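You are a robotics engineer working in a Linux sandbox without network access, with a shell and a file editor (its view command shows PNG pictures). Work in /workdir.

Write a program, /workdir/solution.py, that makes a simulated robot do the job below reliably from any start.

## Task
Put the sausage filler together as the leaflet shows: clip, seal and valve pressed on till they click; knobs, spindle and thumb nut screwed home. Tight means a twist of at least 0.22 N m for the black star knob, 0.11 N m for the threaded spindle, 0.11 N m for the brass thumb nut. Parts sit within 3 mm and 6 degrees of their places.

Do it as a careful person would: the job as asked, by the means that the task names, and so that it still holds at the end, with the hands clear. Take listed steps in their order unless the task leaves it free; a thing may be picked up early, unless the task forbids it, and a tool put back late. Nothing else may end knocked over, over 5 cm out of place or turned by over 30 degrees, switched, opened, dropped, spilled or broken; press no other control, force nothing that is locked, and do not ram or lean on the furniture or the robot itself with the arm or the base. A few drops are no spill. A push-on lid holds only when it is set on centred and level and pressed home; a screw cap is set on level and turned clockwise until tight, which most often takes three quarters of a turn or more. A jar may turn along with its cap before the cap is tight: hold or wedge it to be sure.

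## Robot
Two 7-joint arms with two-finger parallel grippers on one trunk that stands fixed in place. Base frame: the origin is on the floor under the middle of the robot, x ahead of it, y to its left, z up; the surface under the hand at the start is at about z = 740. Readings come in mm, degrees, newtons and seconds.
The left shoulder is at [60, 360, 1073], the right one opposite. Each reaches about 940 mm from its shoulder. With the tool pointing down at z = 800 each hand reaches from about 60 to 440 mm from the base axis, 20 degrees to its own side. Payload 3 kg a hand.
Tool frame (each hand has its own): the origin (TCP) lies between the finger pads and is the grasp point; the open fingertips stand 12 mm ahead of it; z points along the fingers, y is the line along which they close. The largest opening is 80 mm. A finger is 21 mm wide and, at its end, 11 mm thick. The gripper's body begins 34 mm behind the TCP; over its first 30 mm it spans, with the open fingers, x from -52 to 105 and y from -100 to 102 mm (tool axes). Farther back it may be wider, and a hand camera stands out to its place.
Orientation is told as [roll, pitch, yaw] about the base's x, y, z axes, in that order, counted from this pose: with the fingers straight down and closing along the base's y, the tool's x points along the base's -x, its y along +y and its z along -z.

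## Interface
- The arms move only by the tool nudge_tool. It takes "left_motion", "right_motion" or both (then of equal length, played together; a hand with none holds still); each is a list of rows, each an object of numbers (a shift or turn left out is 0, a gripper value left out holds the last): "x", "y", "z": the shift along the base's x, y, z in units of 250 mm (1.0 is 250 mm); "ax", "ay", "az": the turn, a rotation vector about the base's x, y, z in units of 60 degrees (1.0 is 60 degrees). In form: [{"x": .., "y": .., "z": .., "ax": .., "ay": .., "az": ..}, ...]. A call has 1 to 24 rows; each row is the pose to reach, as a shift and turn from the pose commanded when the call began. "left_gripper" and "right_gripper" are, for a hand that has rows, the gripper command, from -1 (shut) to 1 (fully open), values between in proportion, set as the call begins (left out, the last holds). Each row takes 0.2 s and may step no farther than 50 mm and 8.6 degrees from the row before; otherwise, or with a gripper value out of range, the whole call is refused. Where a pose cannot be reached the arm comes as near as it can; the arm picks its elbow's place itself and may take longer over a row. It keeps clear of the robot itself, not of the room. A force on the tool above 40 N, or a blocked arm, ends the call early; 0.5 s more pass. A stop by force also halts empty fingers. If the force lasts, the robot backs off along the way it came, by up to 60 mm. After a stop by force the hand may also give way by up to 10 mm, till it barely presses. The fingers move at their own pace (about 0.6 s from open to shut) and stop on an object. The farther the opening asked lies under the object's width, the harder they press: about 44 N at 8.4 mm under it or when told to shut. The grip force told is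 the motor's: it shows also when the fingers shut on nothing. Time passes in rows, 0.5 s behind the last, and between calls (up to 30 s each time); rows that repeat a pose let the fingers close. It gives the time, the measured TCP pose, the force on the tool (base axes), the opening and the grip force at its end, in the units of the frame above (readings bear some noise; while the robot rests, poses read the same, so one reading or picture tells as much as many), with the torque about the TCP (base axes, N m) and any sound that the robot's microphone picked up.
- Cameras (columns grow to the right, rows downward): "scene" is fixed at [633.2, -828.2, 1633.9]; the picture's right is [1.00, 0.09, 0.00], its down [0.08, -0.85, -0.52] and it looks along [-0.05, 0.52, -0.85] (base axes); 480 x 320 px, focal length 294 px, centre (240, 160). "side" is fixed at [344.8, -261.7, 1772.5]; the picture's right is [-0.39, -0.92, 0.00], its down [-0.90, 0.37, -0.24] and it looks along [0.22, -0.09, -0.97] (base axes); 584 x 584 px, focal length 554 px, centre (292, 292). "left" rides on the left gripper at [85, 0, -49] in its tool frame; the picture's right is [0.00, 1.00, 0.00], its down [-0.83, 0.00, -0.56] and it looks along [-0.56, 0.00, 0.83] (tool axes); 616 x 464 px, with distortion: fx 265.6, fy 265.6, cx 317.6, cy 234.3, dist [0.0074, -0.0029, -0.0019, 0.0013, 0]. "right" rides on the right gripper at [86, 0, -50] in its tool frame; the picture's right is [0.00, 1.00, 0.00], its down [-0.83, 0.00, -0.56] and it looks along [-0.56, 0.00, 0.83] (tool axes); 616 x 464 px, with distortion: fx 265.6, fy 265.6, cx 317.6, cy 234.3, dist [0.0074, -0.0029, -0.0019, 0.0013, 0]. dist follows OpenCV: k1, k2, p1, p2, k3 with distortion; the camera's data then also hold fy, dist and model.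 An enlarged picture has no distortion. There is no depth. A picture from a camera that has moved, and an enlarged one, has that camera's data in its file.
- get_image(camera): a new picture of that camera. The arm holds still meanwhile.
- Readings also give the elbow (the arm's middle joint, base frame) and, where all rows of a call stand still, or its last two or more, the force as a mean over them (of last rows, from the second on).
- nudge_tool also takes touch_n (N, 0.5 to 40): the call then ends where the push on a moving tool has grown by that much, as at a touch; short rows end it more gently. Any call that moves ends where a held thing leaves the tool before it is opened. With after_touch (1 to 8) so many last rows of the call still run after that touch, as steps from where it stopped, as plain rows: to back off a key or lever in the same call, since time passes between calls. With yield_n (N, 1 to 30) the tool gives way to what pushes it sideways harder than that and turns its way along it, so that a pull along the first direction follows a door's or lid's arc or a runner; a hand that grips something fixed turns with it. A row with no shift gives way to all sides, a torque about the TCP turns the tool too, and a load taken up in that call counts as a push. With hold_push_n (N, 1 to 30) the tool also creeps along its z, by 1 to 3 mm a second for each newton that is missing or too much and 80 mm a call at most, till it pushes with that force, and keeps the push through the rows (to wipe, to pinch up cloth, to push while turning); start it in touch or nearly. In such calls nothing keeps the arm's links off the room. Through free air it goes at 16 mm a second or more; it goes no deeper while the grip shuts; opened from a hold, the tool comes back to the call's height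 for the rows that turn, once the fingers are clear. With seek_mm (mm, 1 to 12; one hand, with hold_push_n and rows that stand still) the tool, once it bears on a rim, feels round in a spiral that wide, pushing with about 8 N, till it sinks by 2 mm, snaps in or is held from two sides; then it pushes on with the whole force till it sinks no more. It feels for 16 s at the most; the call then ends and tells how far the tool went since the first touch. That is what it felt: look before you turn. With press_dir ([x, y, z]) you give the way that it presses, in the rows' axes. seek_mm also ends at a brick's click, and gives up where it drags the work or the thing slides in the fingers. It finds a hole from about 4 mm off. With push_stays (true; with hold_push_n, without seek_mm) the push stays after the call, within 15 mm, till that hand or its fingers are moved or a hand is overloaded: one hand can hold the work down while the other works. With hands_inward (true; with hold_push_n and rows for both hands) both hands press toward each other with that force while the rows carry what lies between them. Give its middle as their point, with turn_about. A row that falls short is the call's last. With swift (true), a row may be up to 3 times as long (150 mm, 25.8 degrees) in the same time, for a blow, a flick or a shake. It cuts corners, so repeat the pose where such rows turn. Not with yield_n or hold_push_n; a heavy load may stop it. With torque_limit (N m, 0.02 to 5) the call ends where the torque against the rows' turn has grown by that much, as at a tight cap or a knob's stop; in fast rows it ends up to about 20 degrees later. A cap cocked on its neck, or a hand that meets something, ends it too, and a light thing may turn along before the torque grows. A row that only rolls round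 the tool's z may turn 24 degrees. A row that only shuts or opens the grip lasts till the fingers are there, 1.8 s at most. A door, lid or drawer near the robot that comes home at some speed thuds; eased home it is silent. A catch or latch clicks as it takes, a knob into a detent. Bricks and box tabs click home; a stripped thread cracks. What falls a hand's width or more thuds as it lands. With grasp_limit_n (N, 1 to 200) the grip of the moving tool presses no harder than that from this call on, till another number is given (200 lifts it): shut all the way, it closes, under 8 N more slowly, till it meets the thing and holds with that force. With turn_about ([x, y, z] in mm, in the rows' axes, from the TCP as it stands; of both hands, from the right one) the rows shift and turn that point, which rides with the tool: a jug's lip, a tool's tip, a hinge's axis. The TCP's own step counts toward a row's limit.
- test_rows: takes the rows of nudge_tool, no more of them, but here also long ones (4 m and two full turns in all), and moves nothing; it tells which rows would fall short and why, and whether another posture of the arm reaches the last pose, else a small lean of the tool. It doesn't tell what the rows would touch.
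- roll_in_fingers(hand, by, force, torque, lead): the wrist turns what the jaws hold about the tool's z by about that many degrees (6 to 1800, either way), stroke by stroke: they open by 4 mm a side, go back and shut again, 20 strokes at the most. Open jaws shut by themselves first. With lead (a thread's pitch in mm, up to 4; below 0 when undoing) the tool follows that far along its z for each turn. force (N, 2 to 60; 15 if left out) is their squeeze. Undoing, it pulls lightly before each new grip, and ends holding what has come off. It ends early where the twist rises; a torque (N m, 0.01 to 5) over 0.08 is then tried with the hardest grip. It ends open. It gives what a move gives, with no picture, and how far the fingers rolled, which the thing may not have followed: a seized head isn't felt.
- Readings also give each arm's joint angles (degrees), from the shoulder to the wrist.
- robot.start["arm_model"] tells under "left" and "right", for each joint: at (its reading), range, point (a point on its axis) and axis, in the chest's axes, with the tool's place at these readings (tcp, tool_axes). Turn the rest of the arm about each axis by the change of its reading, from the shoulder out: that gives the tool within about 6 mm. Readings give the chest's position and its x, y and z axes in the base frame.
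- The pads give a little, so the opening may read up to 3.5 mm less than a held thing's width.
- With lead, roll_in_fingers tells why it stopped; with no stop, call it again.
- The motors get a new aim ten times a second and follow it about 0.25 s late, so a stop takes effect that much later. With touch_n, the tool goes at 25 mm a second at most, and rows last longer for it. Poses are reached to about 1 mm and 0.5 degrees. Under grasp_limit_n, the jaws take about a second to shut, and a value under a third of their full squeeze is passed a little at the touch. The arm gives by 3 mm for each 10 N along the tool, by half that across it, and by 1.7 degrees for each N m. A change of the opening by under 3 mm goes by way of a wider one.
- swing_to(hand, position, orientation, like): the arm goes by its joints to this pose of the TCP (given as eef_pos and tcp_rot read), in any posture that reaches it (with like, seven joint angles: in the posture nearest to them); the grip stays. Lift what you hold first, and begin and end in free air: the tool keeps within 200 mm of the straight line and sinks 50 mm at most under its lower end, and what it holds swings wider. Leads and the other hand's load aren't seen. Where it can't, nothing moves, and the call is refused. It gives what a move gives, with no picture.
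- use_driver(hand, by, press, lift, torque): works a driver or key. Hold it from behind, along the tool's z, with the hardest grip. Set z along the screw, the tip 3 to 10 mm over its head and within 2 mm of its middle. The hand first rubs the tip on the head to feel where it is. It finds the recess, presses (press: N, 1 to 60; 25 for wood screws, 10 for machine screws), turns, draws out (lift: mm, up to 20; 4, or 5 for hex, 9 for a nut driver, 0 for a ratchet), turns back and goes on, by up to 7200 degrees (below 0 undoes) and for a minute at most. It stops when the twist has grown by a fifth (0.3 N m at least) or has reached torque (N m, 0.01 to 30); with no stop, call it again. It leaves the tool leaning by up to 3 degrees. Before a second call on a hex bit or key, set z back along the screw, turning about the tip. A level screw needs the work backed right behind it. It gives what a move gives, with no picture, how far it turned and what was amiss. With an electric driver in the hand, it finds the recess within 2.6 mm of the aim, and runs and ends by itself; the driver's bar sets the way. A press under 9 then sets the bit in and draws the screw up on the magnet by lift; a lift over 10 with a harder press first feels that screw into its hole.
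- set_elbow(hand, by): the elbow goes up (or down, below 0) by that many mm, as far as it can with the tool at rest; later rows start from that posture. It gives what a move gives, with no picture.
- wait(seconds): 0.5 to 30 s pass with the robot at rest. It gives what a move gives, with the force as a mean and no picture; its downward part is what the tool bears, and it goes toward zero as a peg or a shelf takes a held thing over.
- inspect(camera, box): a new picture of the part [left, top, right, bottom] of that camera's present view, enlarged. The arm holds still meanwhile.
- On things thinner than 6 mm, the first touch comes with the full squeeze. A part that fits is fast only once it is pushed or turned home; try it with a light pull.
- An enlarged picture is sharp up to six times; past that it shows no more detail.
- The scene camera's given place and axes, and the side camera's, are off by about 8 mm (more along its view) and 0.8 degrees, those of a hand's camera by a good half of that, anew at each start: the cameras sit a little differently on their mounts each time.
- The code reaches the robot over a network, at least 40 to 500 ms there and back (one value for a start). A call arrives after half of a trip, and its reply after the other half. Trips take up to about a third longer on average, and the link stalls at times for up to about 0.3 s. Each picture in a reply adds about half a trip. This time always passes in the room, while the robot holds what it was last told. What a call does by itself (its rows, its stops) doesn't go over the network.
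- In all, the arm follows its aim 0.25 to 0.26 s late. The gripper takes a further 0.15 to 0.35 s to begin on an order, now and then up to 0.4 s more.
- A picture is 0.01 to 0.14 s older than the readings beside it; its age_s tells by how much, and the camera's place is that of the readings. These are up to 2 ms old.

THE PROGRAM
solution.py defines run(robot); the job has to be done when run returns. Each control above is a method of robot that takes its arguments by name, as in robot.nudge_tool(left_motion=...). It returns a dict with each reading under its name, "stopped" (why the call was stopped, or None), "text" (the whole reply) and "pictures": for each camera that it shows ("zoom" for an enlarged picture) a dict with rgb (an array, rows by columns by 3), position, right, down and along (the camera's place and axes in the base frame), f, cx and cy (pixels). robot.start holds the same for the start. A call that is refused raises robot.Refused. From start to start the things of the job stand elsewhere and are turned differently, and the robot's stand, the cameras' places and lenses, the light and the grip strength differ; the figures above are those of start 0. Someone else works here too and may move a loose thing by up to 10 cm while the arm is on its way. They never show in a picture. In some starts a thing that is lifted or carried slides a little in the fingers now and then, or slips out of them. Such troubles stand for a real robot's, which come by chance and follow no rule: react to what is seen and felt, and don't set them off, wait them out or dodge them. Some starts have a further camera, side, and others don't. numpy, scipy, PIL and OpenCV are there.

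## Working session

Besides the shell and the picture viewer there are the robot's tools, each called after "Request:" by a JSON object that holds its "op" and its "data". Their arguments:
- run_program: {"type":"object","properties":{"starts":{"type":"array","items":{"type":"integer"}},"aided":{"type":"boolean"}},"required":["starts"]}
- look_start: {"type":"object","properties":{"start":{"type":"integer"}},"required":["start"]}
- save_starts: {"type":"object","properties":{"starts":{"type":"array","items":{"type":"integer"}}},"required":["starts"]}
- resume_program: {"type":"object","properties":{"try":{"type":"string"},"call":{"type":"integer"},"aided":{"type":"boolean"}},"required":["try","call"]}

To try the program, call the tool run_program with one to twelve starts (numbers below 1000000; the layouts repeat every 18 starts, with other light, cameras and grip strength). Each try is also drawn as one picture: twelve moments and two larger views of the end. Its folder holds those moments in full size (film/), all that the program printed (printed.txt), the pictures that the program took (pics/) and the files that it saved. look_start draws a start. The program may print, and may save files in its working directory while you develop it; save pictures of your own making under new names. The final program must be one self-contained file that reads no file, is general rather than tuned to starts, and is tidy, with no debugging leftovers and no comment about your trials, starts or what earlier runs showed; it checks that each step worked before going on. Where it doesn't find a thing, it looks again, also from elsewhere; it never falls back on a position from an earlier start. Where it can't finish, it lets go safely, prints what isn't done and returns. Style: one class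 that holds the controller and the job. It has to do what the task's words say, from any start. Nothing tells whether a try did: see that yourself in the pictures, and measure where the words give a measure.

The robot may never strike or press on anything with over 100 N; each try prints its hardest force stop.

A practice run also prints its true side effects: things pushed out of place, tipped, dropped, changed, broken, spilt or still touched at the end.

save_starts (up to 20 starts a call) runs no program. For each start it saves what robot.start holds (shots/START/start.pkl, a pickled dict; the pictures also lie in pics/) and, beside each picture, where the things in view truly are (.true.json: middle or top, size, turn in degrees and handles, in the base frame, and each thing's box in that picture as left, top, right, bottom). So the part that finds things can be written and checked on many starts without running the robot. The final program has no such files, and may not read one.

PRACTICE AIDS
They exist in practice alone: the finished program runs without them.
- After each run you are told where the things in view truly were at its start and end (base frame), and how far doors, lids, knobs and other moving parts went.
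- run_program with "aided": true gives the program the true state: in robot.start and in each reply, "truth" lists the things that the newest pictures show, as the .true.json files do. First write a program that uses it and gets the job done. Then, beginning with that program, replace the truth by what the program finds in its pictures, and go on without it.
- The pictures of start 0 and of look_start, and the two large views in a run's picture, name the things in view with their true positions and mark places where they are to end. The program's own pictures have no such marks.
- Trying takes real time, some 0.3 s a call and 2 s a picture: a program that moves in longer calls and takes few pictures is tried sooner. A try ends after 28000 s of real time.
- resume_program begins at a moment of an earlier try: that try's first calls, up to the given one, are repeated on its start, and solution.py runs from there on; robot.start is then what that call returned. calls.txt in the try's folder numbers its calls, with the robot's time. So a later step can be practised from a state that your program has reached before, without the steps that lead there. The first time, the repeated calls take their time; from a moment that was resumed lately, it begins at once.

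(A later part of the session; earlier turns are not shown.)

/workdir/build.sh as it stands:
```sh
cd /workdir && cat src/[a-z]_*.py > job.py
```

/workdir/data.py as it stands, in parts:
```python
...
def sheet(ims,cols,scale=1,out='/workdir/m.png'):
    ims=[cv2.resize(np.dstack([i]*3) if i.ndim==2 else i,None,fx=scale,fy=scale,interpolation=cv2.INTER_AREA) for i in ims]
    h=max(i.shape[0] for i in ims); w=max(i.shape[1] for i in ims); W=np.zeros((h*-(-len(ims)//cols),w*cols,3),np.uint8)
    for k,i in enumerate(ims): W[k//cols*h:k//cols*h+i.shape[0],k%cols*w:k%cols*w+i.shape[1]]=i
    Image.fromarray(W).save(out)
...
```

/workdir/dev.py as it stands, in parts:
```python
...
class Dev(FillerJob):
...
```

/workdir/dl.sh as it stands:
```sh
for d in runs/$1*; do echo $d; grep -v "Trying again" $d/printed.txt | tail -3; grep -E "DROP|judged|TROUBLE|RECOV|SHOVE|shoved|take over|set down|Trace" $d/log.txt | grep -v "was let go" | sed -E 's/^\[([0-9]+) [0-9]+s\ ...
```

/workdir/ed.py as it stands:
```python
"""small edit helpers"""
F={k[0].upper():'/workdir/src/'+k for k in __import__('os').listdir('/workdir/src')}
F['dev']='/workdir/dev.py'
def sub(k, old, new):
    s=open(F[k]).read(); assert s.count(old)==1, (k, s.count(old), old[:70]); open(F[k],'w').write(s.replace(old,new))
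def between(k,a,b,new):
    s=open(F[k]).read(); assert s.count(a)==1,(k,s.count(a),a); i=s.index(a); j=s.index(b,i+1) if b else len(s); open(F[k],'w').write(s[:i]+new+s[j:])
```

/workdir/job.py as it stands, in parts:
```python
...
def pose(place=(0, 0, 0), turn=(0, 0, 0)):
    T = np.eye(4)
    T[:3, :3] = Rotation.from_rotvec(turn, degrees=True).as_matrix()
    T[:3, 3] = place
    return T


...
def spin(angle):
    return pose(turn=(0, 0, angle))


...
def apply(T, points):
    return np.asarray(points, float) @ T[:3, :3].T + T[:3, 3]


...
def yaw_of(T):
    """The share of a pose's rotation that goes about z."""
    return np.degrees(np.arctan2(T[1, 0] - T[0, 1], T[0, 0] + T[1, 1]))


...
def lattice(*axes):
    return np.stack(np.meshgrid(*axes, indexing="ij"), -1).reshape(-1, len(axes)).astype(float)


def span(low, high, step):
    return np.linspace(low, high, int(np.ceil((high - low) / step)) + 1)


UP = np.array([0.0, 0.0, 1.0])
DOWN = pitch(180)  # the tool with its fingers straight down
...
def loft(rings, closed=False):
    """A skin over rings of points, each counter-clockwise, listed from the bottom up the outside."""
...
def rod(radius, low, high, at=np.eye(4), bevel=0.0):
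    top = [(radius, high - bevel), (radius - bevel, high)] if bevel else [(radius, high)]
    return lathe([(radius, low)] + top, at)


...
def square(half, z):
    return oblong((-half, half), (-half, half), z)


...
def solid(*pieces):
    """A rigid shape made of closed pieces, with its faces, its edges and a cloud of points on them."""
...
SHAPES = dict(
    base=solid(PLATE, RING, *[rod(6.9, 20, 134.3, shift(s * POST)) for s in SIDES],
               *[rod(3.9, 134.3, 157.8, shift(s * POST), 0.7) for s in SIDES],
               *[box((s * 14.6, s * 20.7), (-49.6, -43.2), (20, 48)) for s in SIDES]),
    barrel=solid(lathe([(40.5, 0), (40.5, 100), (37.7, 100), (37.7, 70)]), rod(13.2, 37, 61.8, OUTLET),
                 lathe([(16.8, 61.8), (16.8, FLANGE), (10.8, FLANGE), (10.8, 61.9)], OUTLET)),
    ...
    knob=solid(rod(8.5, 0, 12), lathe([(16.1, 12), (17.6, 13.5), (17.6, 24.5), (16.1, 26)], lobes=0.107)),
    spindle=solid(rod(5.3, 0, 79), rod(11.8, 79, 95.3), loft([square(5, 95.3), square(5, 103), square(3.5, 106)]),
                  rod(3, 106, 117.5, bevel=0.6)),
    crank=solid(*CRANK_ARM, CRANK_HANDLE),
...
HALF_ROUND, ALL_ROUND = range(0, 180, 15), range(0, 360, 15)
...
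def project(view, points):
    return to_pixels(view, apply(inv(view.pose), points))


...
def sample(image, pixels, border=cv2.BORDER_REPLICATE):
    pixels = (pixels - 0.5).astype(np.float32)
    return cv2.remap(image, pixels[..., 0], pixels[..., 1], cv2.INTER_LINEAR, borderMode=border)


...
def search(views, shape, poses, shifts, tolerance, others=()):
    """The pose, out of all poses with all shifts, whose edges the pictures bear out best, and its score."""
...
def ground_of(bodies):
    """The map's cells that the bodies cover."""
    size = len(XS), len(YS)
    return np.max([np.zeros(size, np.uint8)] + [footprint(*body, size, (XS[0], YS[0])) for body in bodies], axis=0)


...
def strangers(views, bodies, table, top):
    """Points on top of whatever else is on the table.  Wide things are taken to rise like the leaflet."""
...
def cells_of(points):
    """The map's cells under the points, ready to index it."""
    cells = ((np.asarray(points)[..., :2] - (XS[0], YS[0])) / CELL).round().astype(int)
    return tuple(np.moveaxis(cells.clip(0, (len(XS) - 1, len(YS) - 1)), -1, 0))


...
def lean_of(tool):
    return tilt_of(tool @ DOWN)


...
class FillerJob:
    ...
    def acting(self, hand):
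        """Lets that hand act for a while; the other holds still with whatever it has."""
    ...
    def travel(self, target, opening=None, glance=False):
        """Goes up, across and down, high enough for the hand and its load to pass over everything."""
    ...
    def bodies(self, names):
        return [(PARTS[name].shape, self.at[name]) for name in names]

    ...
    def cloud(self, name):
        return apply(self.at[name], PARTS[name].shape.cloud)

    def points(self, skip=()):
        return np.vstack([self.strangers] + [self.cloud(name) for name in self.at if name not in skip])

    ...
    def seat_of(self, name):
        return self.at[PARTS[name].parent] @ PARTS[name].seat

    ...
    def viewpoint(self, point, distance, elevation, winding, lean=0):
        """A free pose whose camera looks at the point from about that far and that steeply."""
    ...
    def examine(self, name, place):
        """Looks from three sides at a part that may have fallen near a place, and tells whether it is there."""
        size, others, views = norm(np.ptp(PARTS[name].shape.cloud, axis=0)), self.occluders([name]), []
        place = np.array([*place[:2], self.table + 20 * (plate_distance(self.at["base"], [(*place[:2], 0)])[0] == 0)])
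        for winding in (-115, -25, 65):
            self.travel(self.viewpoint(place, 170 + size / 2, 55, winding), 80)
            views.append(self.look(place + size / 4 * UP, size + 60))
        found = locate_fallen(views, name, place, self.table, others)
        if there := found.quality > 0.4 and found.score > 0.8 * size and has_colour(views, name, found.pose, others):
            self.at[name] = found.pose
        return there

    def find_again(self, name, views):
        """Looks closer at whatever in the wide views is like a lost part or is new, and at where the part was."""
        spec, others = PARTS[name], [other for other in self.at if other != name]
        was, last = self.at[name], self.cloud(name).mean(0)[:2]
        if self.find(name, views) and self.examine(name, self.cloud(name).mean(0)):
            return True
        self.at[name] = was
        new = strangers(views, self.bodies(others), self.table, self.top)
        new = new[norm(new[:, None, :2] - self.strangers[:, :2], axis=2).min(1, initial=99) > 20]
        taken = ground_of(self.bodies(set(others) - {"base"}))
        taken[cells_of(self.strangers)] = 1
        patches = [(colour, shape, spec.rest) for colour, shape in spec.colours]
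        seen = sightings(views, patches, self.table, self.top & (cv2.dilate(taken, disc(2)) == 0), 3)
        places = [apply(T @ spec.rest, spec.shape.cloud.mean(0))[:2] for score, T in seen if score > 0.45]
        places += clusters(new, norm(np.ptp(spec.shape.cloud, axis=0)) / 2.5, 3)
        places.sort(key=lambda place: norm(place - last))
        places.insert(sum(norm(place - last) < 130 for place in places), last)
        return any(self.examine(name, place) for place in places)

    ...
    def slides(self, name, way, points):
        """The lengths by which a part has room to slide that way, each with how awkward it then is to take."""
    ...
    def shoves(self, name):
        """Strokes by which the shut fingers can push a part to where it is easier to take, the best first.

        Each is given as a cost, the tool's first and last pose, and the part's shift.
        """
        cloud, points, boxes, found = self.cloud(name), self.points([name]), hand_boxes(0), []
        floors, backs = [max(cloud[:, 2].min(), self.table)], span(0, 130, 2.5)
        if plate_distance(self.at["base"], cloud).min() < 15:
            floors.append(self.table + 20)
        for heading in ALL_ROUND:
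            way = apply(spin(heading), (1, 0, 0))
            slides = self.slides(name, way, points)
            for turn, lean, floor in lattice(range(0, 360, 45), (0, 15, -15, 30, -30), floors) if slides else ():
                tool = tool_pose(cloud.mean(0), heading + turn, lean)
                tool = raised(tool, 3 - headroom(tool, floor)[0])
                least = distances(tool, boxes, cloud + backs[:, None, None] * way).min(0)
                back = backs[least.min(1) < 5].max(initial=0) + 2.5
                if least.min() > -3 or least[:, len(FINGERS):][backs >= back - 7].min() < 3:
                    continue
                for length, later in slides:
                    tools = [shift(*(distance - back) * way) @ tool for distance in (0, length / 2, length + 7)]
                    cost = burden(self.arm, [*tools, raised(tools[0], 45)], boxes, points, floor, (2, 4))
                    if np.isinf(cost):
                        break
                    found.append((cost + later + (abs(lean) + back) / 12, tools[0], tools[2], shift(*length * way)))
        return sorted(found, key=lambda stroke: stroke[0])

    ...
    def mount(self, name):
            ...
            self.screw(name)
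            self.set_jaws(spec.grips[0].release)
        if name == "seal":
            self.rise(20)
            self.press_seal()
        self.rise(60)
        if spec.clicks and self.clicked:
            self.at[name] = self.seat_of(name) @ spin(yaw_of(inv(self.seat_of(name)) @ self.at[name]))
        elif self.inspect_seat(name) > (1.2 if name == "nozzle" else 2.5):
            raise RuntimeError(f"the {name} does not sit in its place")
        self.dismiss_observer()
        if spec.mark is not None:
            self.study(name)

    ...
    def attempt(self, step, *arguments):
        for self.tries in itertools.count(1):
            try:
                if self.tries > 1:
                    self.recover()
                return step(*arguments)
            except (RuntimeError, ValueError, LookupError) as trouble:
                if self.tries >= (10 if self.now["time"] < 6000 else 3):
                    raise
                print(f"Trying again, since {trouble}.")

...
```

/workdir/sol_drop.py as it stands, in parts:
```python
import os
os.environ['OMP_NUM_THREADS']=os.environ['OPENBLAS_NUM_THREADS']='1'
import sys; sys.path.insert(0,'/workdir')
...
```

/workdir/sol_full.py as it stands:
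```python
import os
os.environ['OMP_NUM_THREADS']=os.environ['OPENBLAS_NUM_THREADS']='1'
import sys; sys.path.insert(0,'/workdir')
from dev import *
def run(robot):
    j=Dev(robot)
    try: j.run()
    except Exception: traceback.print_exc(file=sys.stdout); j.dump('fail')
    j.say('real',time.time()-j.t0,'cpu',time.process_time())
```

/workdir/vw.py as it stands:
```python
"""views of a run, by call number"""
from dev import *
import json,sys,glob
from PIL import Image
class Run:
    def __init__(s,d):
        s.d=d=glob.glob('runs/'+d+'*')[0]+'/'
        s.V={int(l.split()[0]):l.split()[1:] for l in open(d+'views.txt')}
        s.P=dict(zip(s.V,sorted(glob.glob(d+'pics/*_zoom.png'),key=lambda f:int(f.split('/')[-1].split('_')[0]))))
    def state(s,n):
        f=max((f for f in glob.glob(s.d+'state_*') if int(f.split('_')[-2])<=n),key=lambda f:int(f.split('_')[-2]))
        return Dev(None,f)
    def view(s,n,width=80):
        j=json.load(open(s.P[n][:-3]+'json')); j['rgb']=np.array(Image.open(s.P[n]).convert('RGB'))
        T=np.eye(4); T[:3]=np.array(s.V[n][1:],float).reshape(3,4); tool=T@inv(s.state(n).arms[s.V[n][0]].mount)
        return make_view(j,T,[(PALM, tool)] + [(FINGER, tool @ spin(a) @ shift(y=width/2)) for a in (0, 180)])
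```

```bash
cd /workdir; sh dl.sh 044 | awk 'length>0' | uniq | cut -c1-105 | awk '/start22/{c=0;f=1} /start24/{f=0} {c++; if(!f||c<22) print}' | grep -v "shoved False" | head -130
```

```text
runs/044_start20
The filler is put together.
127 DROP nozzle [-121.8 14.8 0. ] from 134
147 judged nozzle True q0.98 s/size 3.64 err [-0.6 -0.5 1.8] tilt 97.0/97
147 SHOVE nozzle right [659.6 -138. 759.2]
147 SHOVE nozzle left [659.6 -138. 759.2]
162 set down [525. -100. 740.]
197 set down [725. -525. 740.]
233 set down [600. -750. 740.]
250 !! the fingers do not get the nozzle as they should
266 judged nozzle True q0.95 s/size 4.27 err [0.2 0.5 1. ] tilt 96.8/97
276 set down [570.4 127.5 757.4]
389 DROP piston [-20.8 82.7 0. ] from 166
409 judged piston True q0.85 s/size 5.97 err [-0.5 -1.2 1.8] tilt 20.2/20
475 DROP seal [-48.7 -59.6 0. ] from 134
495 judged seal True q0.85 s/size 6.24 err [0.5 0.6 0.5] tilt 0.0/180
547 DROP valve [-88.1 -13.7 0. ] from 175
567 judged valve True q0.94 s/size 2.95 err [0. 0.2 1.5] tilt 90.3/90
567 SHOVE valve right [603.5 -189.8 747.6]
594 judged valve True q0.95 s/size 2.69 err [0. -0.2 0.8] tilt 89.9/90
594 shoved True [601. -72.2 746.8] 89.88697419851897
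625 take over valve [460.4 25.3 1032.3] lean 44 [-64.6, 52.3, 95.2, 144.1, -32.4, 22.5, -39.4]
694 DROP bridge [-114.4 -50.2 0. ] from 127
714 judged bridge True q0.48 s/size 1.14 err [-1. 1.2 2.8] tilt 174.3/176
720 !! the crank needs another grip
733 set down [601.6 31.6 740. ]
763 take over bridge [491.6 9.3 1111.1] lean 91 [-8.4, -2.3, 29.3, 138.2, 107.6, 76.9, -108.3]
902 DROP knob 2 [-77.5 50.6 0. ] from 118
930 judged knob 2 True q0.98 s/size 1.97 err [0.1 -0.2 0. ] tilt 0.0/0
946 set down [550. -150. 740.]
1121 !! the spindle does not sit in its place
1146 !! the spindle does not sit in its place
1174 !! the spindle does not sit in its place
1200 !! the spindle does not sit in its place
1225 !! the spindle does not sit in its place
1250 !! the spindle does not sit in its place
1353 !! the spindle does not sit in its place
1404 DROP crank [-94.2 -48.9 0. ] from 222
1427 judged crank True q0.83 s/size 4.97 err [0.6 0.4 0.9] tilt 90.3/90
1442 set down [575.6 -166.1 741.3]
1462 judged crank True q0.86 s/size 5.15 err [0.4 0. 0.5] tilt 0.0/0
1523 DROP nut [-68.2 58.3 0. ] from 191
1543 judged nut True q0.88 s/size 1.86 err [0.3 -0.5 0. ] tilt 0.0/0
1558 set down [600. -25. 740.]
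runs/044_start22
Giving up, since the nozzle is not to be seen. Not done: nozzle, clip, piston, seal, valve, bridge, knob 
95 DROP nozzle [-56.1 44.4 0. ] from 150
115 judged nozzle False q0.38 s/size 0.12 err [-141.7 -474.2 -0.2] tilt 95.8/97
123 judged nozzle False q0.34 s/size 0.02 err [-1.3 26.2 33.4] tilt 144.6/97
134 judged nozzle False q0.31 s/size 0.21 err [48.1 -117.8 29.6] tilt 77.8/97
143 judged nozzle False q0.26 s/size -0.60 err [194.6 16.1 1.8] tilt 93.5/97
152 judged nozzle False q0.27 s/size -0.69 err [96.1 -200.7 29.4] tilt 107.5/97
160 judged nozzle False q0.29 s/size -0.54 err [156.1 -191. 9.4] tilt 102.0/97
169 judged nozzle False q0.22 s/size -0.73 err [245.3 222.5 12.7] tilt 101.9/97
181 judged nozzle False q0.44 s/size 0.25 err [-142.5 -472.1 0. ] tilt 95.8/97
204 judged nozzle False q0.37 s/size -0.35 err [55.7 455.1 49.7] tilt 151.7/97
213 judged nozzle False q0.39 s/size -0.01 err [-1.9 26.6 32.3] tilt 144.7/97
222 judged nozzle False q0.37 s/size -0.28 err [202.3 43.6 5.6] tilt 93.0/97
231 judged nozzle False q0.20 s/size -1.21 err [261.5 -81.7 10.9] tilt 94.7/97
239 judged nozzle False q0.14 s/size -1.32 err [183.4 -198.1 58.5] tilt 24.7/97
250 judged nozzle False q0.36 s/size -0.39 err [50.6 458.1 34.9] tilt 31.9/97
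263 judged nozzle False q0.04 s/size -2.50 err [237.1 -347.9 37.5] tilt 180.0/97
273 judged nozzle False q0.42 s/size -0.15 err [47.1 576. 50.7] tilt 166.2/97
296 judged nozzle False q0.35 s/size 0.08 err [20.8 536.4 37.5] tilt 35.7/97
305 judged nozzle False q0.39 s/size -0.10 err [-1.8 26.5 33.4] tilt 144.0/97
runs/044_start24
Giving up, since there is no way to take the seal. Not done: seal, valve, bridge, knob 1, knob 2, spindle
149 !! the fingers do not get the nozzle as they should
168 judged nozzle True q0.94 s/size 3.85 err [-0.6 -0.4 0.1] tilt 96.6/97
185 set down [387.3 -100.1 757.4]
254 DROP clip [-120.6 47.5 0. ] from 94
271 judged clip True q0.90 s/size 3.54 err [-0.5 -0.1 -0. ] tilt 0.0/0
301 set down [425. 0. 740.]
372 DROP piston [-60.5 27.8 0. ] from 198
395 judged piston False q0.58 s/size 0.28 err [-92.4 -234.2 -0.1] tilt 166.4/127
408 judged piston False q0.17 s/size -0.77 err [-124.7 -371.5 -1. ] tilt 180.0/127
420 judged piston True q0.97 s/size 3.98 err [0.8 0.1 -0.6] tilt 126.9/127
437 take over piston [461.5 29.5 1037.2] lean 65 [0.0, -7.2, 25.9, 142.5, 91.4, 56.6, -129.0]
506 DROP seal [-79.4 -10.3 0. ] from 173
522 judged seal True q0.53 s/size 3.93 err [-0.4 0.4 -2.5] tilt 0.0/9
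522 SHOVE seal right [482.6 -222.6 760. ]
522 SHOVE seal left [482.6 -222.6 760. ]
522 !! there is no way to take the seal
523 SHOVE seal right [482.6 -222.6 760. ]
523 SHOVE seal left [482.6 -222.6 760. ]
523 !! there is no way to take the seal
524 SHOVE seal right [482.6 -222.6 760. ]
524 SHOVE seal left [482.6 -222.6 760. ]
524 !! there is no way to take the seal
525 SHOVE seal right [482.6 -222.6 760. ]
525 SHOVE seal left [482.6 -222.6 760. ]
525 !! there is no way to take the seal
526 SHOVE seal right [482.6 -222.6 760. ]
526 SHOVE seal left [482.6 -222.6 760. ]
526 !! there is no way to take the seal
527 SHOVE seal right [482.6 -222.6 760. ]
527 SHOVE seal left [482.6 -222.6 760. ]
527 !! there is no way to take the seal
528 SHOVE seal right [482.6 -222.6 760. ]
528 SHOVE seal left [482.6 -222.6 760. ]
528 !! there is no way to take the seal
529 SHOVE seal right [482.6 -222.6 760. ]
529 SHOVE seal left [482.6 -222.6 760. ]
529 !! there is no way to take the seal
530 SHOVE seal right [482.6 -222.6 760. ]
530 SHOVE seal left [482.6 -222.6 760. ]
530 !! there is no way to take the seal
runs/044_start39
Giving up, since there is no way to take the valve. Not done: valve, bridge, knob 1, knob 2, spindle, cra
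46 !! the barrel is not where it was
65 judged barrel True q0.85 s/size 4.07 err [-0.9 -0.1 -0. ] tilt 0.0/0
76 !! not in sight where it was: clip
94 judged clip True q0.77 s/size 3.39 err [0.5 -0.5 -0. ] tilt 0.0/0
160 DROP nozzle [49.9 -42.7 0. ] from 174
180 judged nozzle True q0.88 s/size 3.15 err [0.2 -0.4 -0.1] tilt 96.6/97
316 DROP piston [72.2 68.3 0. ] from 142
336 judged piston True q0.72 s/size 6.00 err [-0.2 0. 0. ] tilt 0.0/0
341 SHOVE piston right [746.6 -52.6 740. ]
341 SHOVE piston left [746.6 -52.6 740. ]
341 !! there is no way to take the piston
347 SHOVE piston right [748.3 -50.7 740. ]
347 SHOVE piston left [748.3 -50.7 740. ]
347 !! there is no way to take the piston
353 SHOVE piston right [748. -51.2 740. ]
353 SHOVE piston left [748. -51.2 740. ]
353 !! there is no way to take the piston
372 set down [600. -150. 740.]
454 DROP seal [57.8 44.9 0. ] from 174
473 judged seal True q0.91 s/size 6.14 err [-0.8 -0.4 -0.5] tilt 17.6/162
532 DROP valve [85.2 15.3 0. ] from 174
```

```bash
cd /workdir; sed -n '/===== spindle/,/===== crank/p' runs/044_start20/log.txt | grep -vE "filler base|side base" | sed -E 's/^\[([0-9]+) [0-9]+s\]/\1/; s/\[ +/[/g; s/ +/ /g' | cut -c1-200 | head -90
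```

```text
1040 ===== spindle real 2611s
1041 pick spindle right w22.7 twist 96 lean 12
1045 #132 measure spindle [865.8 -398. 744. ] q0.95 err [-1.2 1. -0.2] yaw 0.3 tilt 0.0/0 
1054 #133 load1 spindle [867. -397.4 785.9] q0.89 err [-1.5 0.5 0.7] yaw 0.2 tilt 0.6/0 slid [0.1 0. 0. ] [0.3 0.4 0.1]
1067 #136 load2 spindle [725.6 -255.7 895.3] q0.89 err [-0.3 0.5 1.1] yaw 0.4 tilt 0.2/1 slid [0.7 -0.3 -0.2] [-0.2 0. 0.2]
1069 [724.1 -254. 973.7] w 22.7 F [-2.8 1.7 -0.8] {'touch_n': 3} stopped in row 14 TOUCH
1071 [725.2 -256.1 972.6] w 22.7 F [2.4 -3.3 -1.2] {'touch_n': 3} stopped in row 5 TOUCH
1071 pull True
1071 push True [0. -0.4 11.6]
1078 #139 review spindle [725.2 -256.7 880.9] q0.87 err [0.2 -0.7 -0.3] yaw -16.1 tilt 0.0/0 off 10.9
1113 [724.2 -256.4 961.5] w 23.5 F [2.3 0.3 -0.4] {'torque_limit': 0.08} stopped in row 3 (right hand): the torque grew by the amount asked
1115 roll_in_fingers [725.9 -257.2 962.4] w 37.0 F [-0.3 -0.1 0.1] {'hand': 'right', 'by': 240, 'torque': 0.187} fingers rolled: 2.0 | strokes: 2 | stopped: the twist at the wrist rose to the torque a
1121 #142 review spindle [724.6 -255.3 873. ] q0.85 err [-0.4 0.7 2.7] yaw -0.6 tilt 0.0/0 off 3.0
1121 !!!!! TROUBLE the spindle does not sit in its place
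1124 ===== spindle real 2759s
1133 #145 review spindle [724.6 -255.6 873.1] q0.77 err [-0.4 0.4 2.9] yaw -1.3 tilt 0.0/0 off 3.1
1138 [724.5 -255. 964.1] w 22.9 F [-0.2 -0.6 0.9] {'torque_limit': 0.08} stopped in row 2 (right hand): the torque grew by the amount asked
1140 roll_in_fingers [724.6 -255.3 964.2] w 35.8 F [0. -0.1 0.2] {'hand': 'right', 'by': 240, 'torque': 0.187} fingers rolled: 2.0 | strokes: 2 | stopped: the twist at the wrist rose to the torque ask
1146 #148 review spindle [725.1 -256.3 873.2] q0.82 err [0.1 -0.3 2.9] yaw -2.6 tilt 0.0/0 off 3.2
1146 !!!!! TROUBLE the spindle does not sit in its place
1149 ===== spindle real 2812s
1158 #151 review spindle [725.1 -255.9 873.4] q0.77 err [0.1 0.1 3.2] yaw -2.3 tilt 0.0/0 off 3.4
1166 [725.6 -255.7 963.7] w 23.5 F [0.5 -0.7 0.6] {'torque_limit': 0.08} stopped in row 2 (right hand): the torque grew by the amount asked
1168 roll_in_fingers [725.7 -255.8 963.8] w 37.0 F [0.4 -0.7 -0.6] {'hand': 'right', 'by': 240, 'torque': 0.187} fingers rolled: 2.0 | strokes: 2 | stopped: the twist at the wrist rose to the torque a
1174 #154 review spindle [726.1 -255.8 873.3] q0.81 err [1.1 0.2 3. ] yaw -1.4 tilt 0.0/0 off 3.3
1174 !!!!! TROUBLE the spindle does not sit in its place
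1177 ===== spindle real 2866s
1186 #157 review spindle [726.2 -255.3 873. ] q0.81 err [1.2 0.7 2.8] yaw 0.0 tilt 0.0/0 off 3.0
1192 [724.9 -256.4 964.1] w 23.1 F [-1.7 0.4 0.4] {'torque_limit': 0.08} stopped in row 2 (right hand): the torque grew by the amount asked
1194 roll_in_fingers [724.7 -256.4 964.2] w 35.9 F [-1.2 0.1 -0.2] {'hand': 'right', 'by': 240, 'torque': 0.187} fingers rolled: 2.0 | strokes: 2 | stopped: the twist at the wrist rose to the torque a
1200 #160 review spindle [725.3 -256.2 873. ] q0.76 err [0.3 -0.2 2.7] yaw -0.7 tilt 0.0/0 off 3.0
1200 !!!!! TROUBLE the spindle does not sit in its place
1203 ===== spindle real 2915s
1212 #163 review spindle [726.2 -255.9 873.1] q0.81 err [1.2 0.1 2.9] yaw -1.5 tilt 0.0/0 off 3.1
1217 [726.2 -256.6 963.4] w 23.3 F [0.1 0.4 0.4] {'torque_limit': 0.08} stopped in row 2 (right hand): the torque grew by the amount asked
1219 roll_in_fingers [724.7 -256.3 964.3] w 36.9 F [0.2 -0.2 0. ] {'hand': 'right', 'by': 240, 'torque': 0.187} fingers rolled: 2.0 | strokes: 2 | stopped: the twist at the wrist rose to the torque as
1225 #166 review spindle [725.2 -256.3 873.5] q0.81 err [0.2 -0.3 3.3] yaw -2.5 tilt 0.0/0 off 3.5
1225 !!!!! TROUBLE the spindle does not sit in its place
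1228 ===== spindle real 2961s
1237 #169 review spindle [724.7 -255.7 873. ] q0.77 err [-0.3 0.3 2.8] yaw -2.2 tilt 0.0/0 off 3.0
1242 [724.6 -255.8 963.7] w 23.4 F [-0.6 0.9 -0.3] {'torque_limit': 0.08} stopped in row 2 (right hand): the torque grew by the amount asked
1244 roll_in_fingers [724.8 -256.8 965.1] w 36.9 F [0.1 -0.6 0.3] {'hand': 'right', 'by': 240, 'torque': 0.187} fingers rolled: 81.0 | strokes: 3 | stopped: the twist at the wrist rose to the torque a
1250 #172 review spindle [725.2 -256.1 872.7] q0.81 err [0.2 -0.1 2.5] yaw -2.1 tilt 0.0/0 off 2.7
1250 !!!!! TROUBLE the spindle does not sit in its place
1253 ===== spindle real 3019s
1262 #175 review spindle [725.2 -256.8 873. ] q0.79 err [0.2 -0.8 2.7] yaw -0.8 tilt 0.0/0 off 3.0
1269 [726.7 -256.7 965.4] w 22.7 F [1.2 0.7 -0.5] {'torque_limit': 0.08} stopped in row 2 (right hand): the torque grew by the amount asked
1274 [725.2 -255.7 965.3] w 23.3 F [1.8 0. -0.2] {'torque_limit': 0.08} stopped in row 2 (right hand): the torque grew by the amount asked
1279 [723. -256. 966.] w 23.1 F [-0.1 1. 0. ] {'torque_limit': 0.08} stopped in row 2 (right hand): the torque grew by the amount asked
1284 [724.6 -255.3 964.6] w 23.7 F [-0.3 0.1 0.5] {'torque_limit': 0.08} stopped in row 2 (right hand): the torque grew by the amount asked
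1289 [724.1 -256.3 965.6] w 23.5 F [0.6 1.4 1.3] {'torque_limit': 0.08} stopped in row 2 (right hand): the torque grew by the amount asked
1293 [724.1 -256.3 965.8] w 23.4 F [-0.1 0.9 1.8] {'torque_limit': 0.08} stopped in row 2 (right hand): the torque grew by the amount asked
1298 [726.3 -255.5 965.5] w 23.6 F [1.3 0.7 0.8] {'torque_limit': 0.08} stopped in row 2 (right hand): the torque grew by the amount asked
1303 [725.6 -255.8 965.4] w 22.8 F [-0.9 -0.6 0.2] {'torque_limit': 0.08} stopped in row 2 (right hand): the torque grew by the amount asked
1308 [724.2 -255.9 967. ] w 22.9 F [0.3 1.4 -0.8] {'torque_limit': 0.08} stopped in row 2 (right hand): the torque grew by the amount asked
1313 [724.5 -255.9 966.8] w 23.0 F [-0.1 0. 0.8] {'torque_limit': 0.08} stopped in row 2 (right hand): the torque grew by the amount asked
1317 [726.8 -255.3 965.1] w 23.3 F [1. 0.3 0.1] {'torque_limit': 0.08} stopped in row 2 (right hand): the torque grew by the amount asked
1322 [724.6 -255.2 965.2] w 23.2 F [0.6 1.8 1.4] {'torque_limit': 0.08} stopped in row 2 (right hand): the torque grew by the amount asked
1327 [724.8 -255.2 965.3] w 23.0 F [0.6 1.8 1. ] {'torque_limit': 0.08} stopped in row 2 (right hand): the torque grew by the amount asked
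1332 [724.4 -254.9 965.3] w 23.5 F [1. 1.9 0.2] {'torque_limit': 0.08} stopped in row 2 (right hand): the torque grew by the amount asked
1337 [724. -256.2 964.8] w 23.3 F [0.8 2.8 -0.5] {'torque_limit': 0.08} stopped in row 2 (right hand): the torque grew by the amount asked
1342 [725.6 -255.6 966.7] w 23.5 F [0.7 0.4 0.1] {'torque_limit': 0.08} stopped in row 2 (right hand): the torque grew by the amount asked
1347 roll_in_fingers [724.8 -256.6 966.5] w 36.9 F [-0.7 0.6 -0.3] {'hand': 'right', 'by': 240, 'torque': 0.187} fingers rolled: 2.0 | strokes: 2 | stopped: the twist at the wrist rose to the torque a
1353 #178 review spindle [723.8 -256.5 872.9] q0.84 err [-1.2 -0.5 2.6] yaw 0.2 tilt 0.0/0 off 2.9
1353 !!!!! TROUBLE the spindle does not sit in its place
1356 ===== spindle real 3150s
1366 #181 review spindle [724.7 -255.9 872.4] q0.82 err [-0.3 0.1 2.1] yaw 0.8 tilt 0.0/0 off 2.4
1372 [725.9 -255.7 963.5] w 23.7 F [0.6 -1.9 -0.3] {'torque_limit': 0.08} stopped in row 2 (right hand): the torque grew by the amount asked
1374 roll_in_fingers [725.8 -255.7 963.4] w 37.0 F [1.3 0.2 -0.5] {'hand': 'right', 'by': 240, 'torque': 0.187} fingers rolled: 2.0 | strokes: 2 | stopped: the twist at the wrist rose to the torque as
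1380 #184 review spindle [725.2 -255.7 870. ] q0.87 err [0.2 0.3 -0.2] yaw -0.4 tilt 0.0/0 off 1.1
1386 #185 study spindle [725.2 -255.7 870. ] q0.95 err [0.2 0.3 -0.2] yaw 4.4 tilt 0.0/0 
1386 ===== crank real 3202s
```

```bash
cd /workdir; python - <<'EOF'
import cv2,numpy as np,glob
ims=[cv2.imread(glob.glob(f'runs/044_start20/o{k}_review*')[0]) for k in (142,184)]
cv2.imwrite('m.png',np.vstack(ims))
EOF
grep -h "review spindle" runs/04[0-3]*/log.txt runs/03[2-9]*/log.txt | sed -E 's/.* q([0-9.]+) err \[ *\S+ +\S+ +(\S+) *\].*off (.*)/\3:\2/' | awk -F: '$1<6' | sort -n | tr '\n' ' '
```

```text
0.2:-0.3 0.5:-0.2 0.5:-0.3 0.6:-0.2 0.6:-0.2 0.6:-0.2 0.6:-0.2 0.6:-0.3 0.6:-0.3 0.6:-0.3 0.7:-0.2 0.7:-0.2 0.7:-0.2 0.7:-0.2 0.7:-0.2 0.7:-0.2 0.7:-0.3 0.7:-0.3 0.8:-0.2 0.8:-0.2 0.9:-0.2 0.9:-0.2 0.9:-0.2 1.0:-0.2 1.0:-0.2 1.0:-0.2 1.0:-0.2 1.0:-0.3 1.1:-0.2 1.1:-0.2 1.1:-0.2 1.1:-0.3 1.1:-0.3 2.3:2. 2.5:2.2 2.9:2.7 
```

View /workdir/m.png

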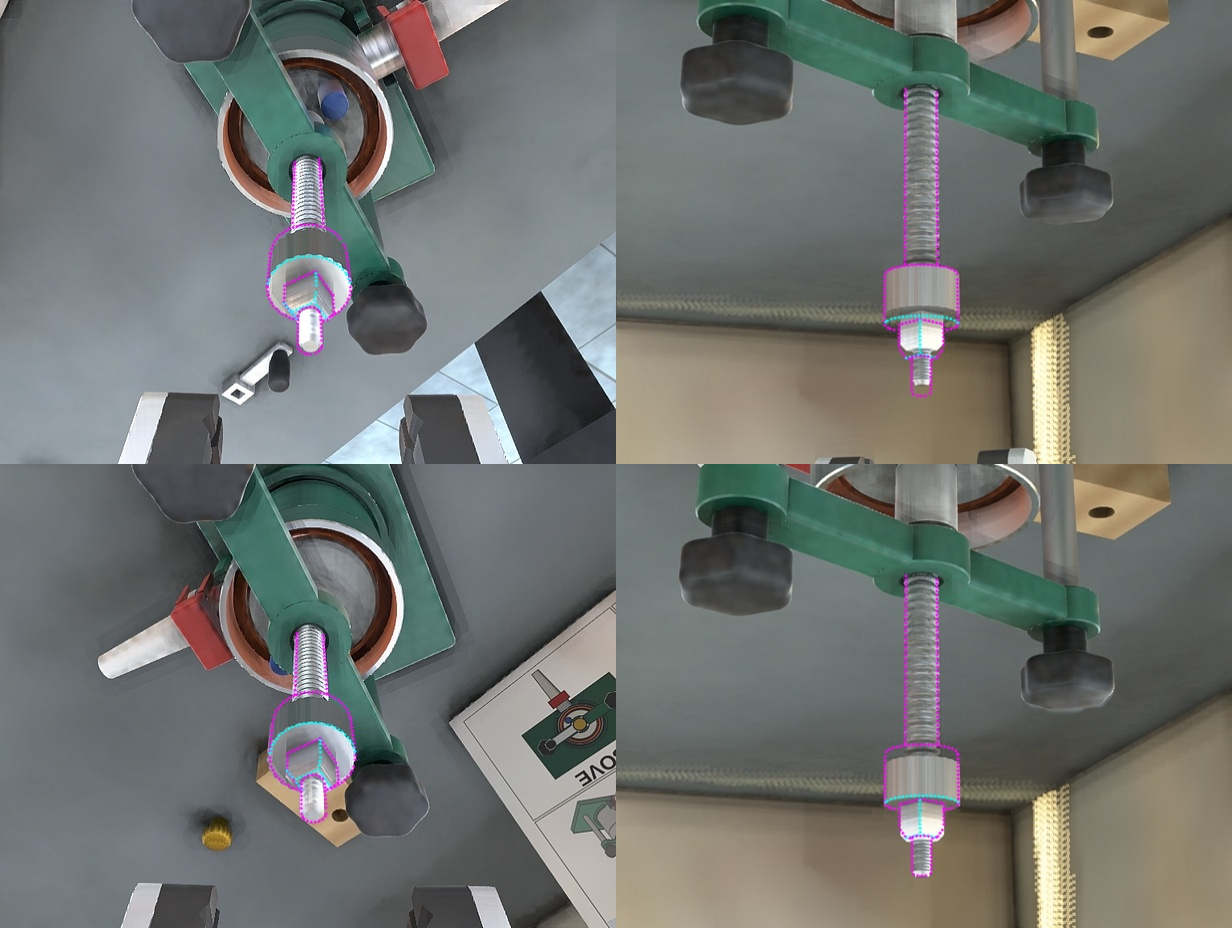

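```bash
cd /workdir; cat > t28.py <<'EOF'
import os
os.environ['OMP_NUM_THREADS']=os.environ['OPENBLAS_NUM_THREADS']='1'
from vw import *
from data import sheet
# profile of the spindle's width along its axis, from side views at the final review
rows=[]; ims=[]
for d in sorted(glob.glob('runs/04[0-4]*')):
    if not os.path.exists(d+'/log.txt'): continue
    L=[l for l in open(d+'/log.txt') if 'review spindle' in l]
    if not L: continue
    n=int(L[-1][1:].split()[0]); r=Run(d[5:]); s=r.state(n)
    ns=[k for k in r.V if k<=n and r.V[k][0]=='left'][-2:]
    if not ns or ns[0]<n-6: continue
    v=r.view(ns[0]); T=s.seat_of('spindle')
    top=solid(rod(11.8,90,95.3),rod(3,106,117.5,bevel=0.6),rod(5.3,20,70))
    shifts=lattice(span(-14,14,0.7),span(-14,14,0.7),[0])@v.pose[:3,:3].T
    U,_=search([v],solid((SHAPES['spindle'].vertices,SHAPES['spindle'].faces)),[T],shifts,0.7)
    side=np.cross(UP,v.pose[:3,3]-U[:3,3]); side/=norm(side)
    g=U[:3,3]+np.arange(125,65,-0.125)[:,None,None]*UP+np.arange(-16,16,0.125)[None,:,None]*side
    im=sample(v.rgb,project(v,g.reshape(-1,3)).reshape(*g.shape[:2],2)).copy()
    for z in (79,95.3,106,117.5): im[int((125-z)*8),:30]=(255,0,255)
    for z in range(70,125,5): im[int((125-z)*8),-8:]=(0,255,0)
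    ims.append(im)
sheet(ims[:12],6,0.9); print(len(ims))
EOF
python t28.py
```

```text
10
```

View /workdir/m.png

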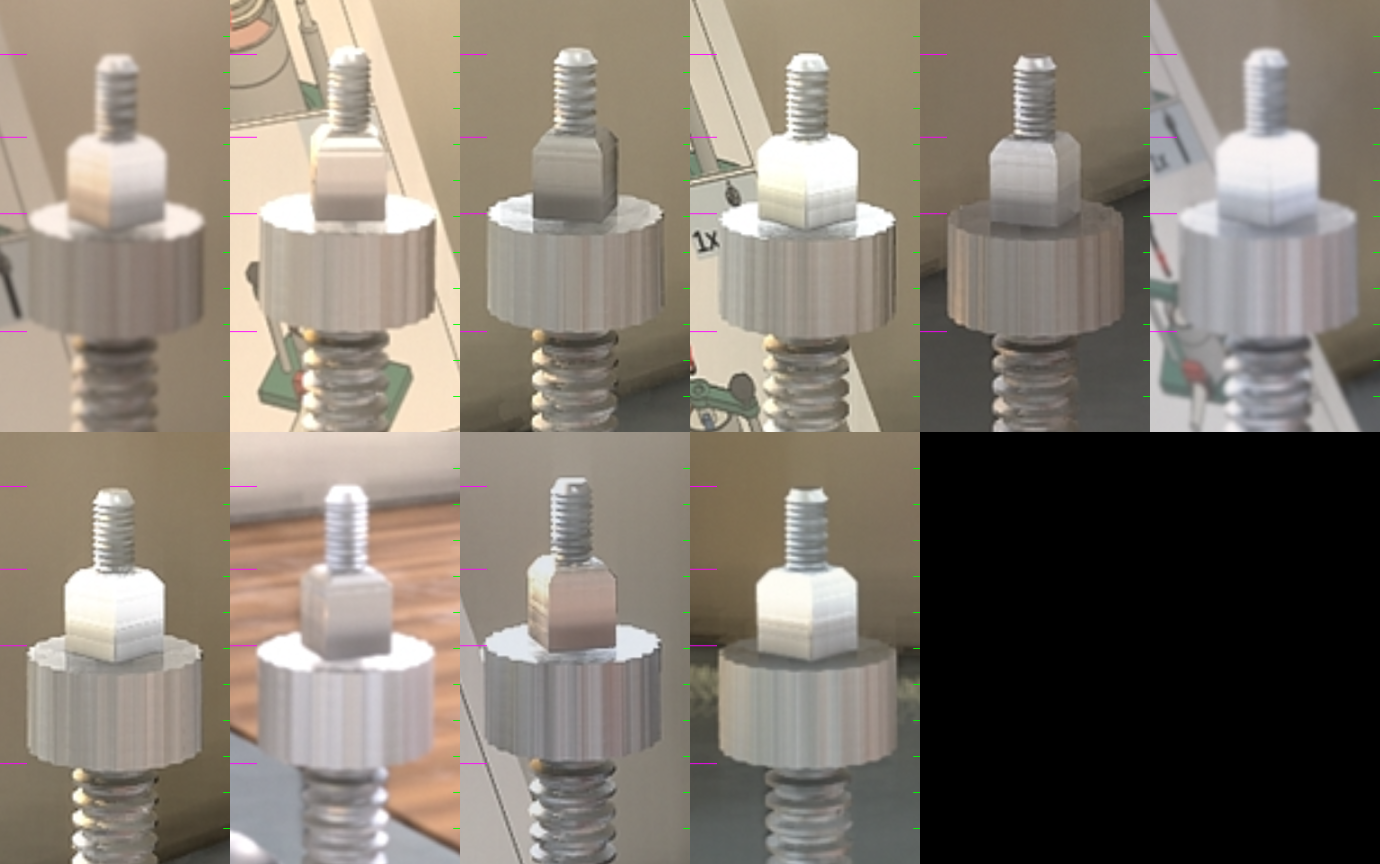

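```bash
cd /workdir; python - <<'EOF'
from ed import *
sub('B','spindle=solid(rod(5.3, 0, 79), rod(11.8, 79, 95.3), loft([square(5, 95.3), square(5, 103), square(3.5, 106)]),\n                  rod(3, 106, 117.5, bevel=0.6)),',
 'spindle=solid(rod(5.3, 0, 81.3), rod(11.8, 81.3, 95.3), rod(3, 106, 117.5, bevel=0.8),\n                  loft([square(5, 95.3), square(5, 103.7), square(3.3, 106)])),')
EOF
sh build.sh; python - <<'EOF'
import glob,re,numpy as np,collections
D=collections.defaultdict(list)
for f in glob.glob('/workdir/runs/03[3-9]*/log.txt')+glob.glob('/workdir/runs/04*/log.txt'):
    for l in open(f):
        m=re.search(r'review (\w+).*? q(\S+) .*off (-?[\d.]+)',l)
        if m: D[m[1]].append((float(m[3]),float(m[2])))
for k,v in D.items():
    v=np.array(v); o=v[v[:,0]<4.5]
    print(k,len(v),len(o),'off pct',np.percentile(o[:,0],[0,5,50,95,100]).round(1) if len(o) else '','q',np.percentile(v[:,1],[0,5,50]).round(2))
EOF
cat > t29.py <<'EOF'
from vw import *
from data import sheet
r=Run('044_start22'); s=r.state(96)
ns=[n for n in r.V if 96<n<=123]; print(ns)
sheet([r.view(n).rgb for n in ns[:3]+ns[-3:]],3,0.7)
print(inv(s.at['base'])@[732,-86,754,1], s.at['nozzle'][:3,3])
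EOF
python t29.py; grep examine runs/044_start22/log.txt | head -8 | cut -c1-170
```

```text
barrel 43 43 off pct [-0.3  0.   0.5  1.1  1.4] q [0.78 0.82 0.9 ]
nozzle 40 40 off pct [-2.2 -1.6 -0.4  0.3  0.3] q [0.68 0.7  0.89]
piston 36 36 off pct [0.  0.2 0.8 1.1 1.2] q [0.91 0.92 0.95]
bridge 27 27 off pct [-0.5 -0.   0.6  1.   1. ] q [0.68 0.69 0.74]
knob 59 53 off pct [0.1 0.2 0.6 1.  1.3] q [0.43 0.93 0.98]
spindle 52 39 off pct [0.2 0.5 1.1 3.3 3.5] q [0.75 0.77 0.84]
crank 22 22 off pct [-0.3  0.2  1.4  2.2  2.4] q [0.67 0.69 0.84]
nut 27 22 off pct [-1.2 -0.7 -0.2  1.2  1.3] q [0.84 0.89 0.91]
[100, 102, 104, 107, 111, 115, 118, 121, 123]
[-52.3  81.9  14.    1. ] [692.  -64.4 907.7]
[115 252s]   #13 examine nozzle [ 574.4 -532.   756.7] q0.20 err [-134.3 -462.1   -0.7] yaw -36.9 tilt 96.8/97 [ 588.4 -541.5  754.6] False
[123 280s]   #14 examine nozzle [692.  -64.4 907.7] q0.34 err [-35.9  -6.4 150.6] yaw -83.6 tilt 96.3/97 [694.6 -81.2] False
[134 308s]   #15 examine nozzle [692.  -64.4 907.7] q0.37 err [-35.9  -6.4 150.6] yaw -83.6 tilt 96.3/97 [ 755.3 -243.3] False
[143 335s]   #16 examine nozzle [692.  -64.4 907.7] q0.30 err [-35.9  -6.4 150.6] yaw -83.6 tilt 96.3/97 [915.  -80.5] False
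[152 366s]   #17 examine nozzle [692.  -64.4 907.7] q0.23 err [-35.9  -6.4 150.6] yaw -83.6 tilt 96.3/97 [ 846.8 -314.1] False
[160 393s]   #18 examine nozzle [692.  -64.4 907.7] q0.29 err [-35.9  -6.4 150.6] yaw -83.6 tilt 96.3/97 [ 935.4 -319.6] False
[169 421s]   #19 examine nozzle [692.  -64.4 907.7] q0.22 err [-35.9  -6.4 150.6] yaw -83.6 tilt 96.3/97 [990.7 113.5] False
[181 455s]   #20 examine nozzle [692.  -64.4 907.7] q0.25 err [-35.9  -6.4 150.6] yaw -83.6 tilt 96.3/97 [ 578.5 -528.2] False
```

View /workdir/m.png

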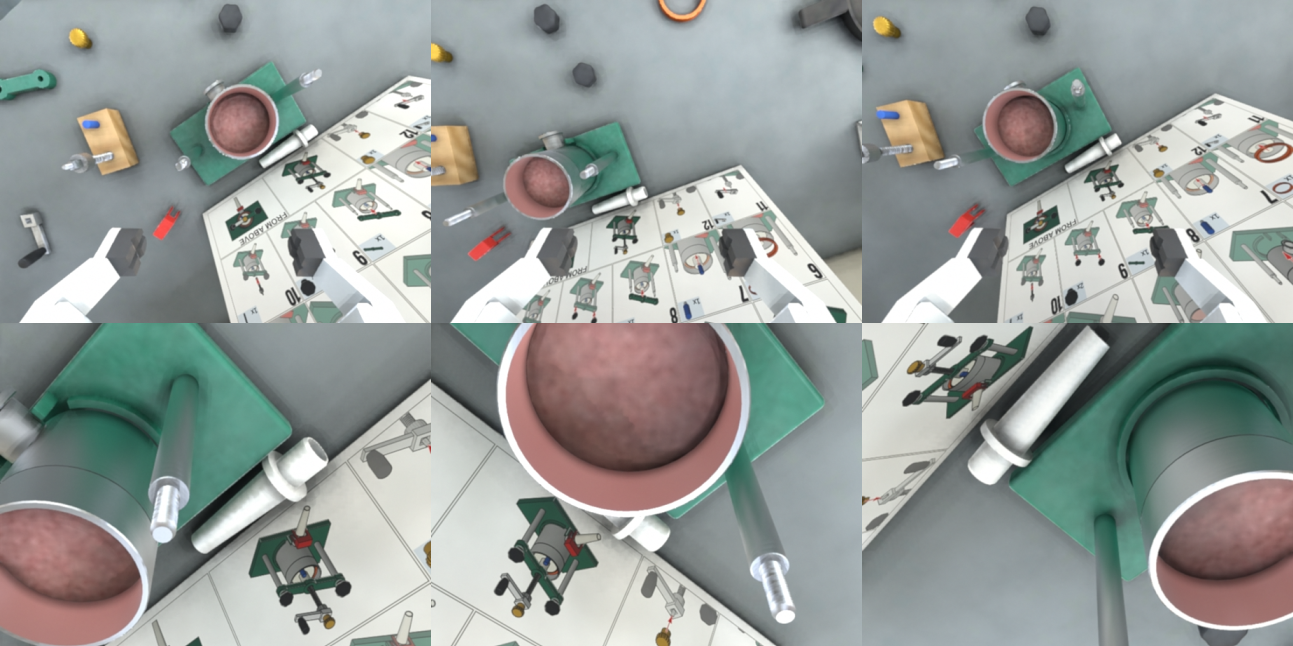

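```bash
cd /workdir; cat > e10.py <<'EOF'
from ed import *
sub('G','''        taken = ground_of(self.bodies(set(others) - {"base"}))
        taken[cells_of(self.strangers)] = 1
''','''        taken = ground_of(self.bodies(set(others) - {"base"}))
        taken[cells_of(self.strangers[norm(self.strangers[:, :2] - last, axis=1) > 90])] = 1
''')
sub('G','''            self.travel(self.viewpoint(place, 170 + size / 2, 55, winding), 80)
''','''            self.travel(self.viewpoint(place, 170 + size / 2, 55, winding + 25 * max(0, self.tries - 2) % 75), 80)
''')
sub('I','''        for self.tries in itertools.count(1):
            try:''','''        began = self.now["time"]
        for self.tries in itertools.count(1):
            try:''')
sub('I','''(10 if self.now["time"] < 6000 else 3)''','''(10 if self.now["time"] - began < 1800 else 3)''')
sub('I','''> (1.2 if name == "nozzle" else 2.5):''','''> {"nozzle": 1.2, "crank": 3.5}.get(name, 2.5):''')
sub('H','lattice(range(0, 360, 45), (0, 15, -15, 30, -30), floors)','lattice(range(0, 360, 45), range(-60, 61, 15), floors)')
EOF
python e10.py; sh build.sh; ls runs/044_start39/state*trouble* runs/044_start24/state*trouble* | tr '\n' ' '; cat > t27.py <<'EOF'
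from vw import *
for f,name in (('044_start39/state_55[5-9]_trouble.pkl','valve'),('044_start39/state_341_trouble.pkl','piston'),('044_start24/state_523_trouble.pkl','seal')):
    s=Dev(None,sorted(glob.glob('runs/'+f))[0]); s.tries=2
    T=s.at[name]; pts=s.points([name]); print(name,apply(inv(s.at['base']),s.cloud(name).mean(0)),(inv(s.at['base'])@T)[:3,2])
    print([h for h in ALL_ROUND if s.slides(name,apply(spin(h),(1,0,0)),pts)])
    for hand in ('right','left'):
      with s.acting(hand):
        t=time.time(); S=s.shoves(name); print(hand,len(S),time.time()-t)
        for c,a,b,m in S[:3]: print(round(c,1),a[:3,3],b[:3,3],lean_of(a),yaw_of(a@DOWN))
      if S: break
EOF
python t27.py
```

```text
runs/044_start24/state_149_trouble.pkl runs/044_start24/state_255_trouble.pkl runs/044_start24/state_373_trouble.pkl runs/044_start24/state_507_trouble.pkl runs/044_start24/state_522_trouble.pkl runs/044_start24/state_523_trouble.pkl runs/044_start24/state_524_trouble.pkl runs/044_start24/state_525_trouble.pkl runs/044_start24/state_526_trouble.pkl runs/044_start24/state_527_trouble.pkl runs/044_start24/state_528_trouble.pkl runs/044_start24/state_529_trouble.pkl runs/044_start24/state_530_trouble.pkl runs/044_start39/state_161_trouble.pkl runs/044_start39/state_317_trouble.pkl runs/044_start39/state_341_trouble.pkl runs/044_start39/state_347_trouble.pkl runs/044_start39/state_353_trouble.pkl runs/044_start39/state_455_trouble.pkl runs/044_start39/state_46_trouble.pkl runs/044_start39/state_533_trouble.pkl runs/044_start39/state_550_trouble.pkl runs/044_start39/state_551_trouble.pkl runs/044_start39/state_552_trouble.pkl runs/044_start39/state_553_trouble.pkl runs/044_start39/state_554_trouble.pkl runs/044_start39/state_555_trouble.pkl runs/044_start39/state_556_trouble.pkl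 runs/044_start39/state_557_trouble.pkl runs/044_start39/state_558_trouble.pkl runs/044_start39/state_76_trouble.pkl valve [66.3 30.1 25. ] [-0.8  0.6 -0. ]
[0, 15, 30, 225, 240, 255, 270, 285, 300, 315, 330, 345]
right 0 18.56545090675354
left 0 16.243454694747925
piston [ 79.7 101.1  10.3] [ 0. -0.  1.]
[0, 15, 30, 45, 60, 75, 180, 210, 225, 240, 255, 270, 285, 300, 315, 330, 345]
right 0 71.51496624946594
left 0 72.13843131065369
seal [-80.9 -10.2  24.5] [-0. -0.  1.]
[0, 15, 30, 45, 60, 75, 90, 105, 120, 135, 150, 165, 180, 195, 210, 225, 240, 255, 270, 285, 300, 315, 330, 345]
right 0 69.01578283309937
left 0 52.93824744224548
```

```bash
cd /workdir; rm -rf runs/038*/pics runs/039*/pics runs/040*/pics runs/044_start22/pics; cp sol_full.py solution.py; awk 'length>120' job.py | wc -l
```

```text
0
```

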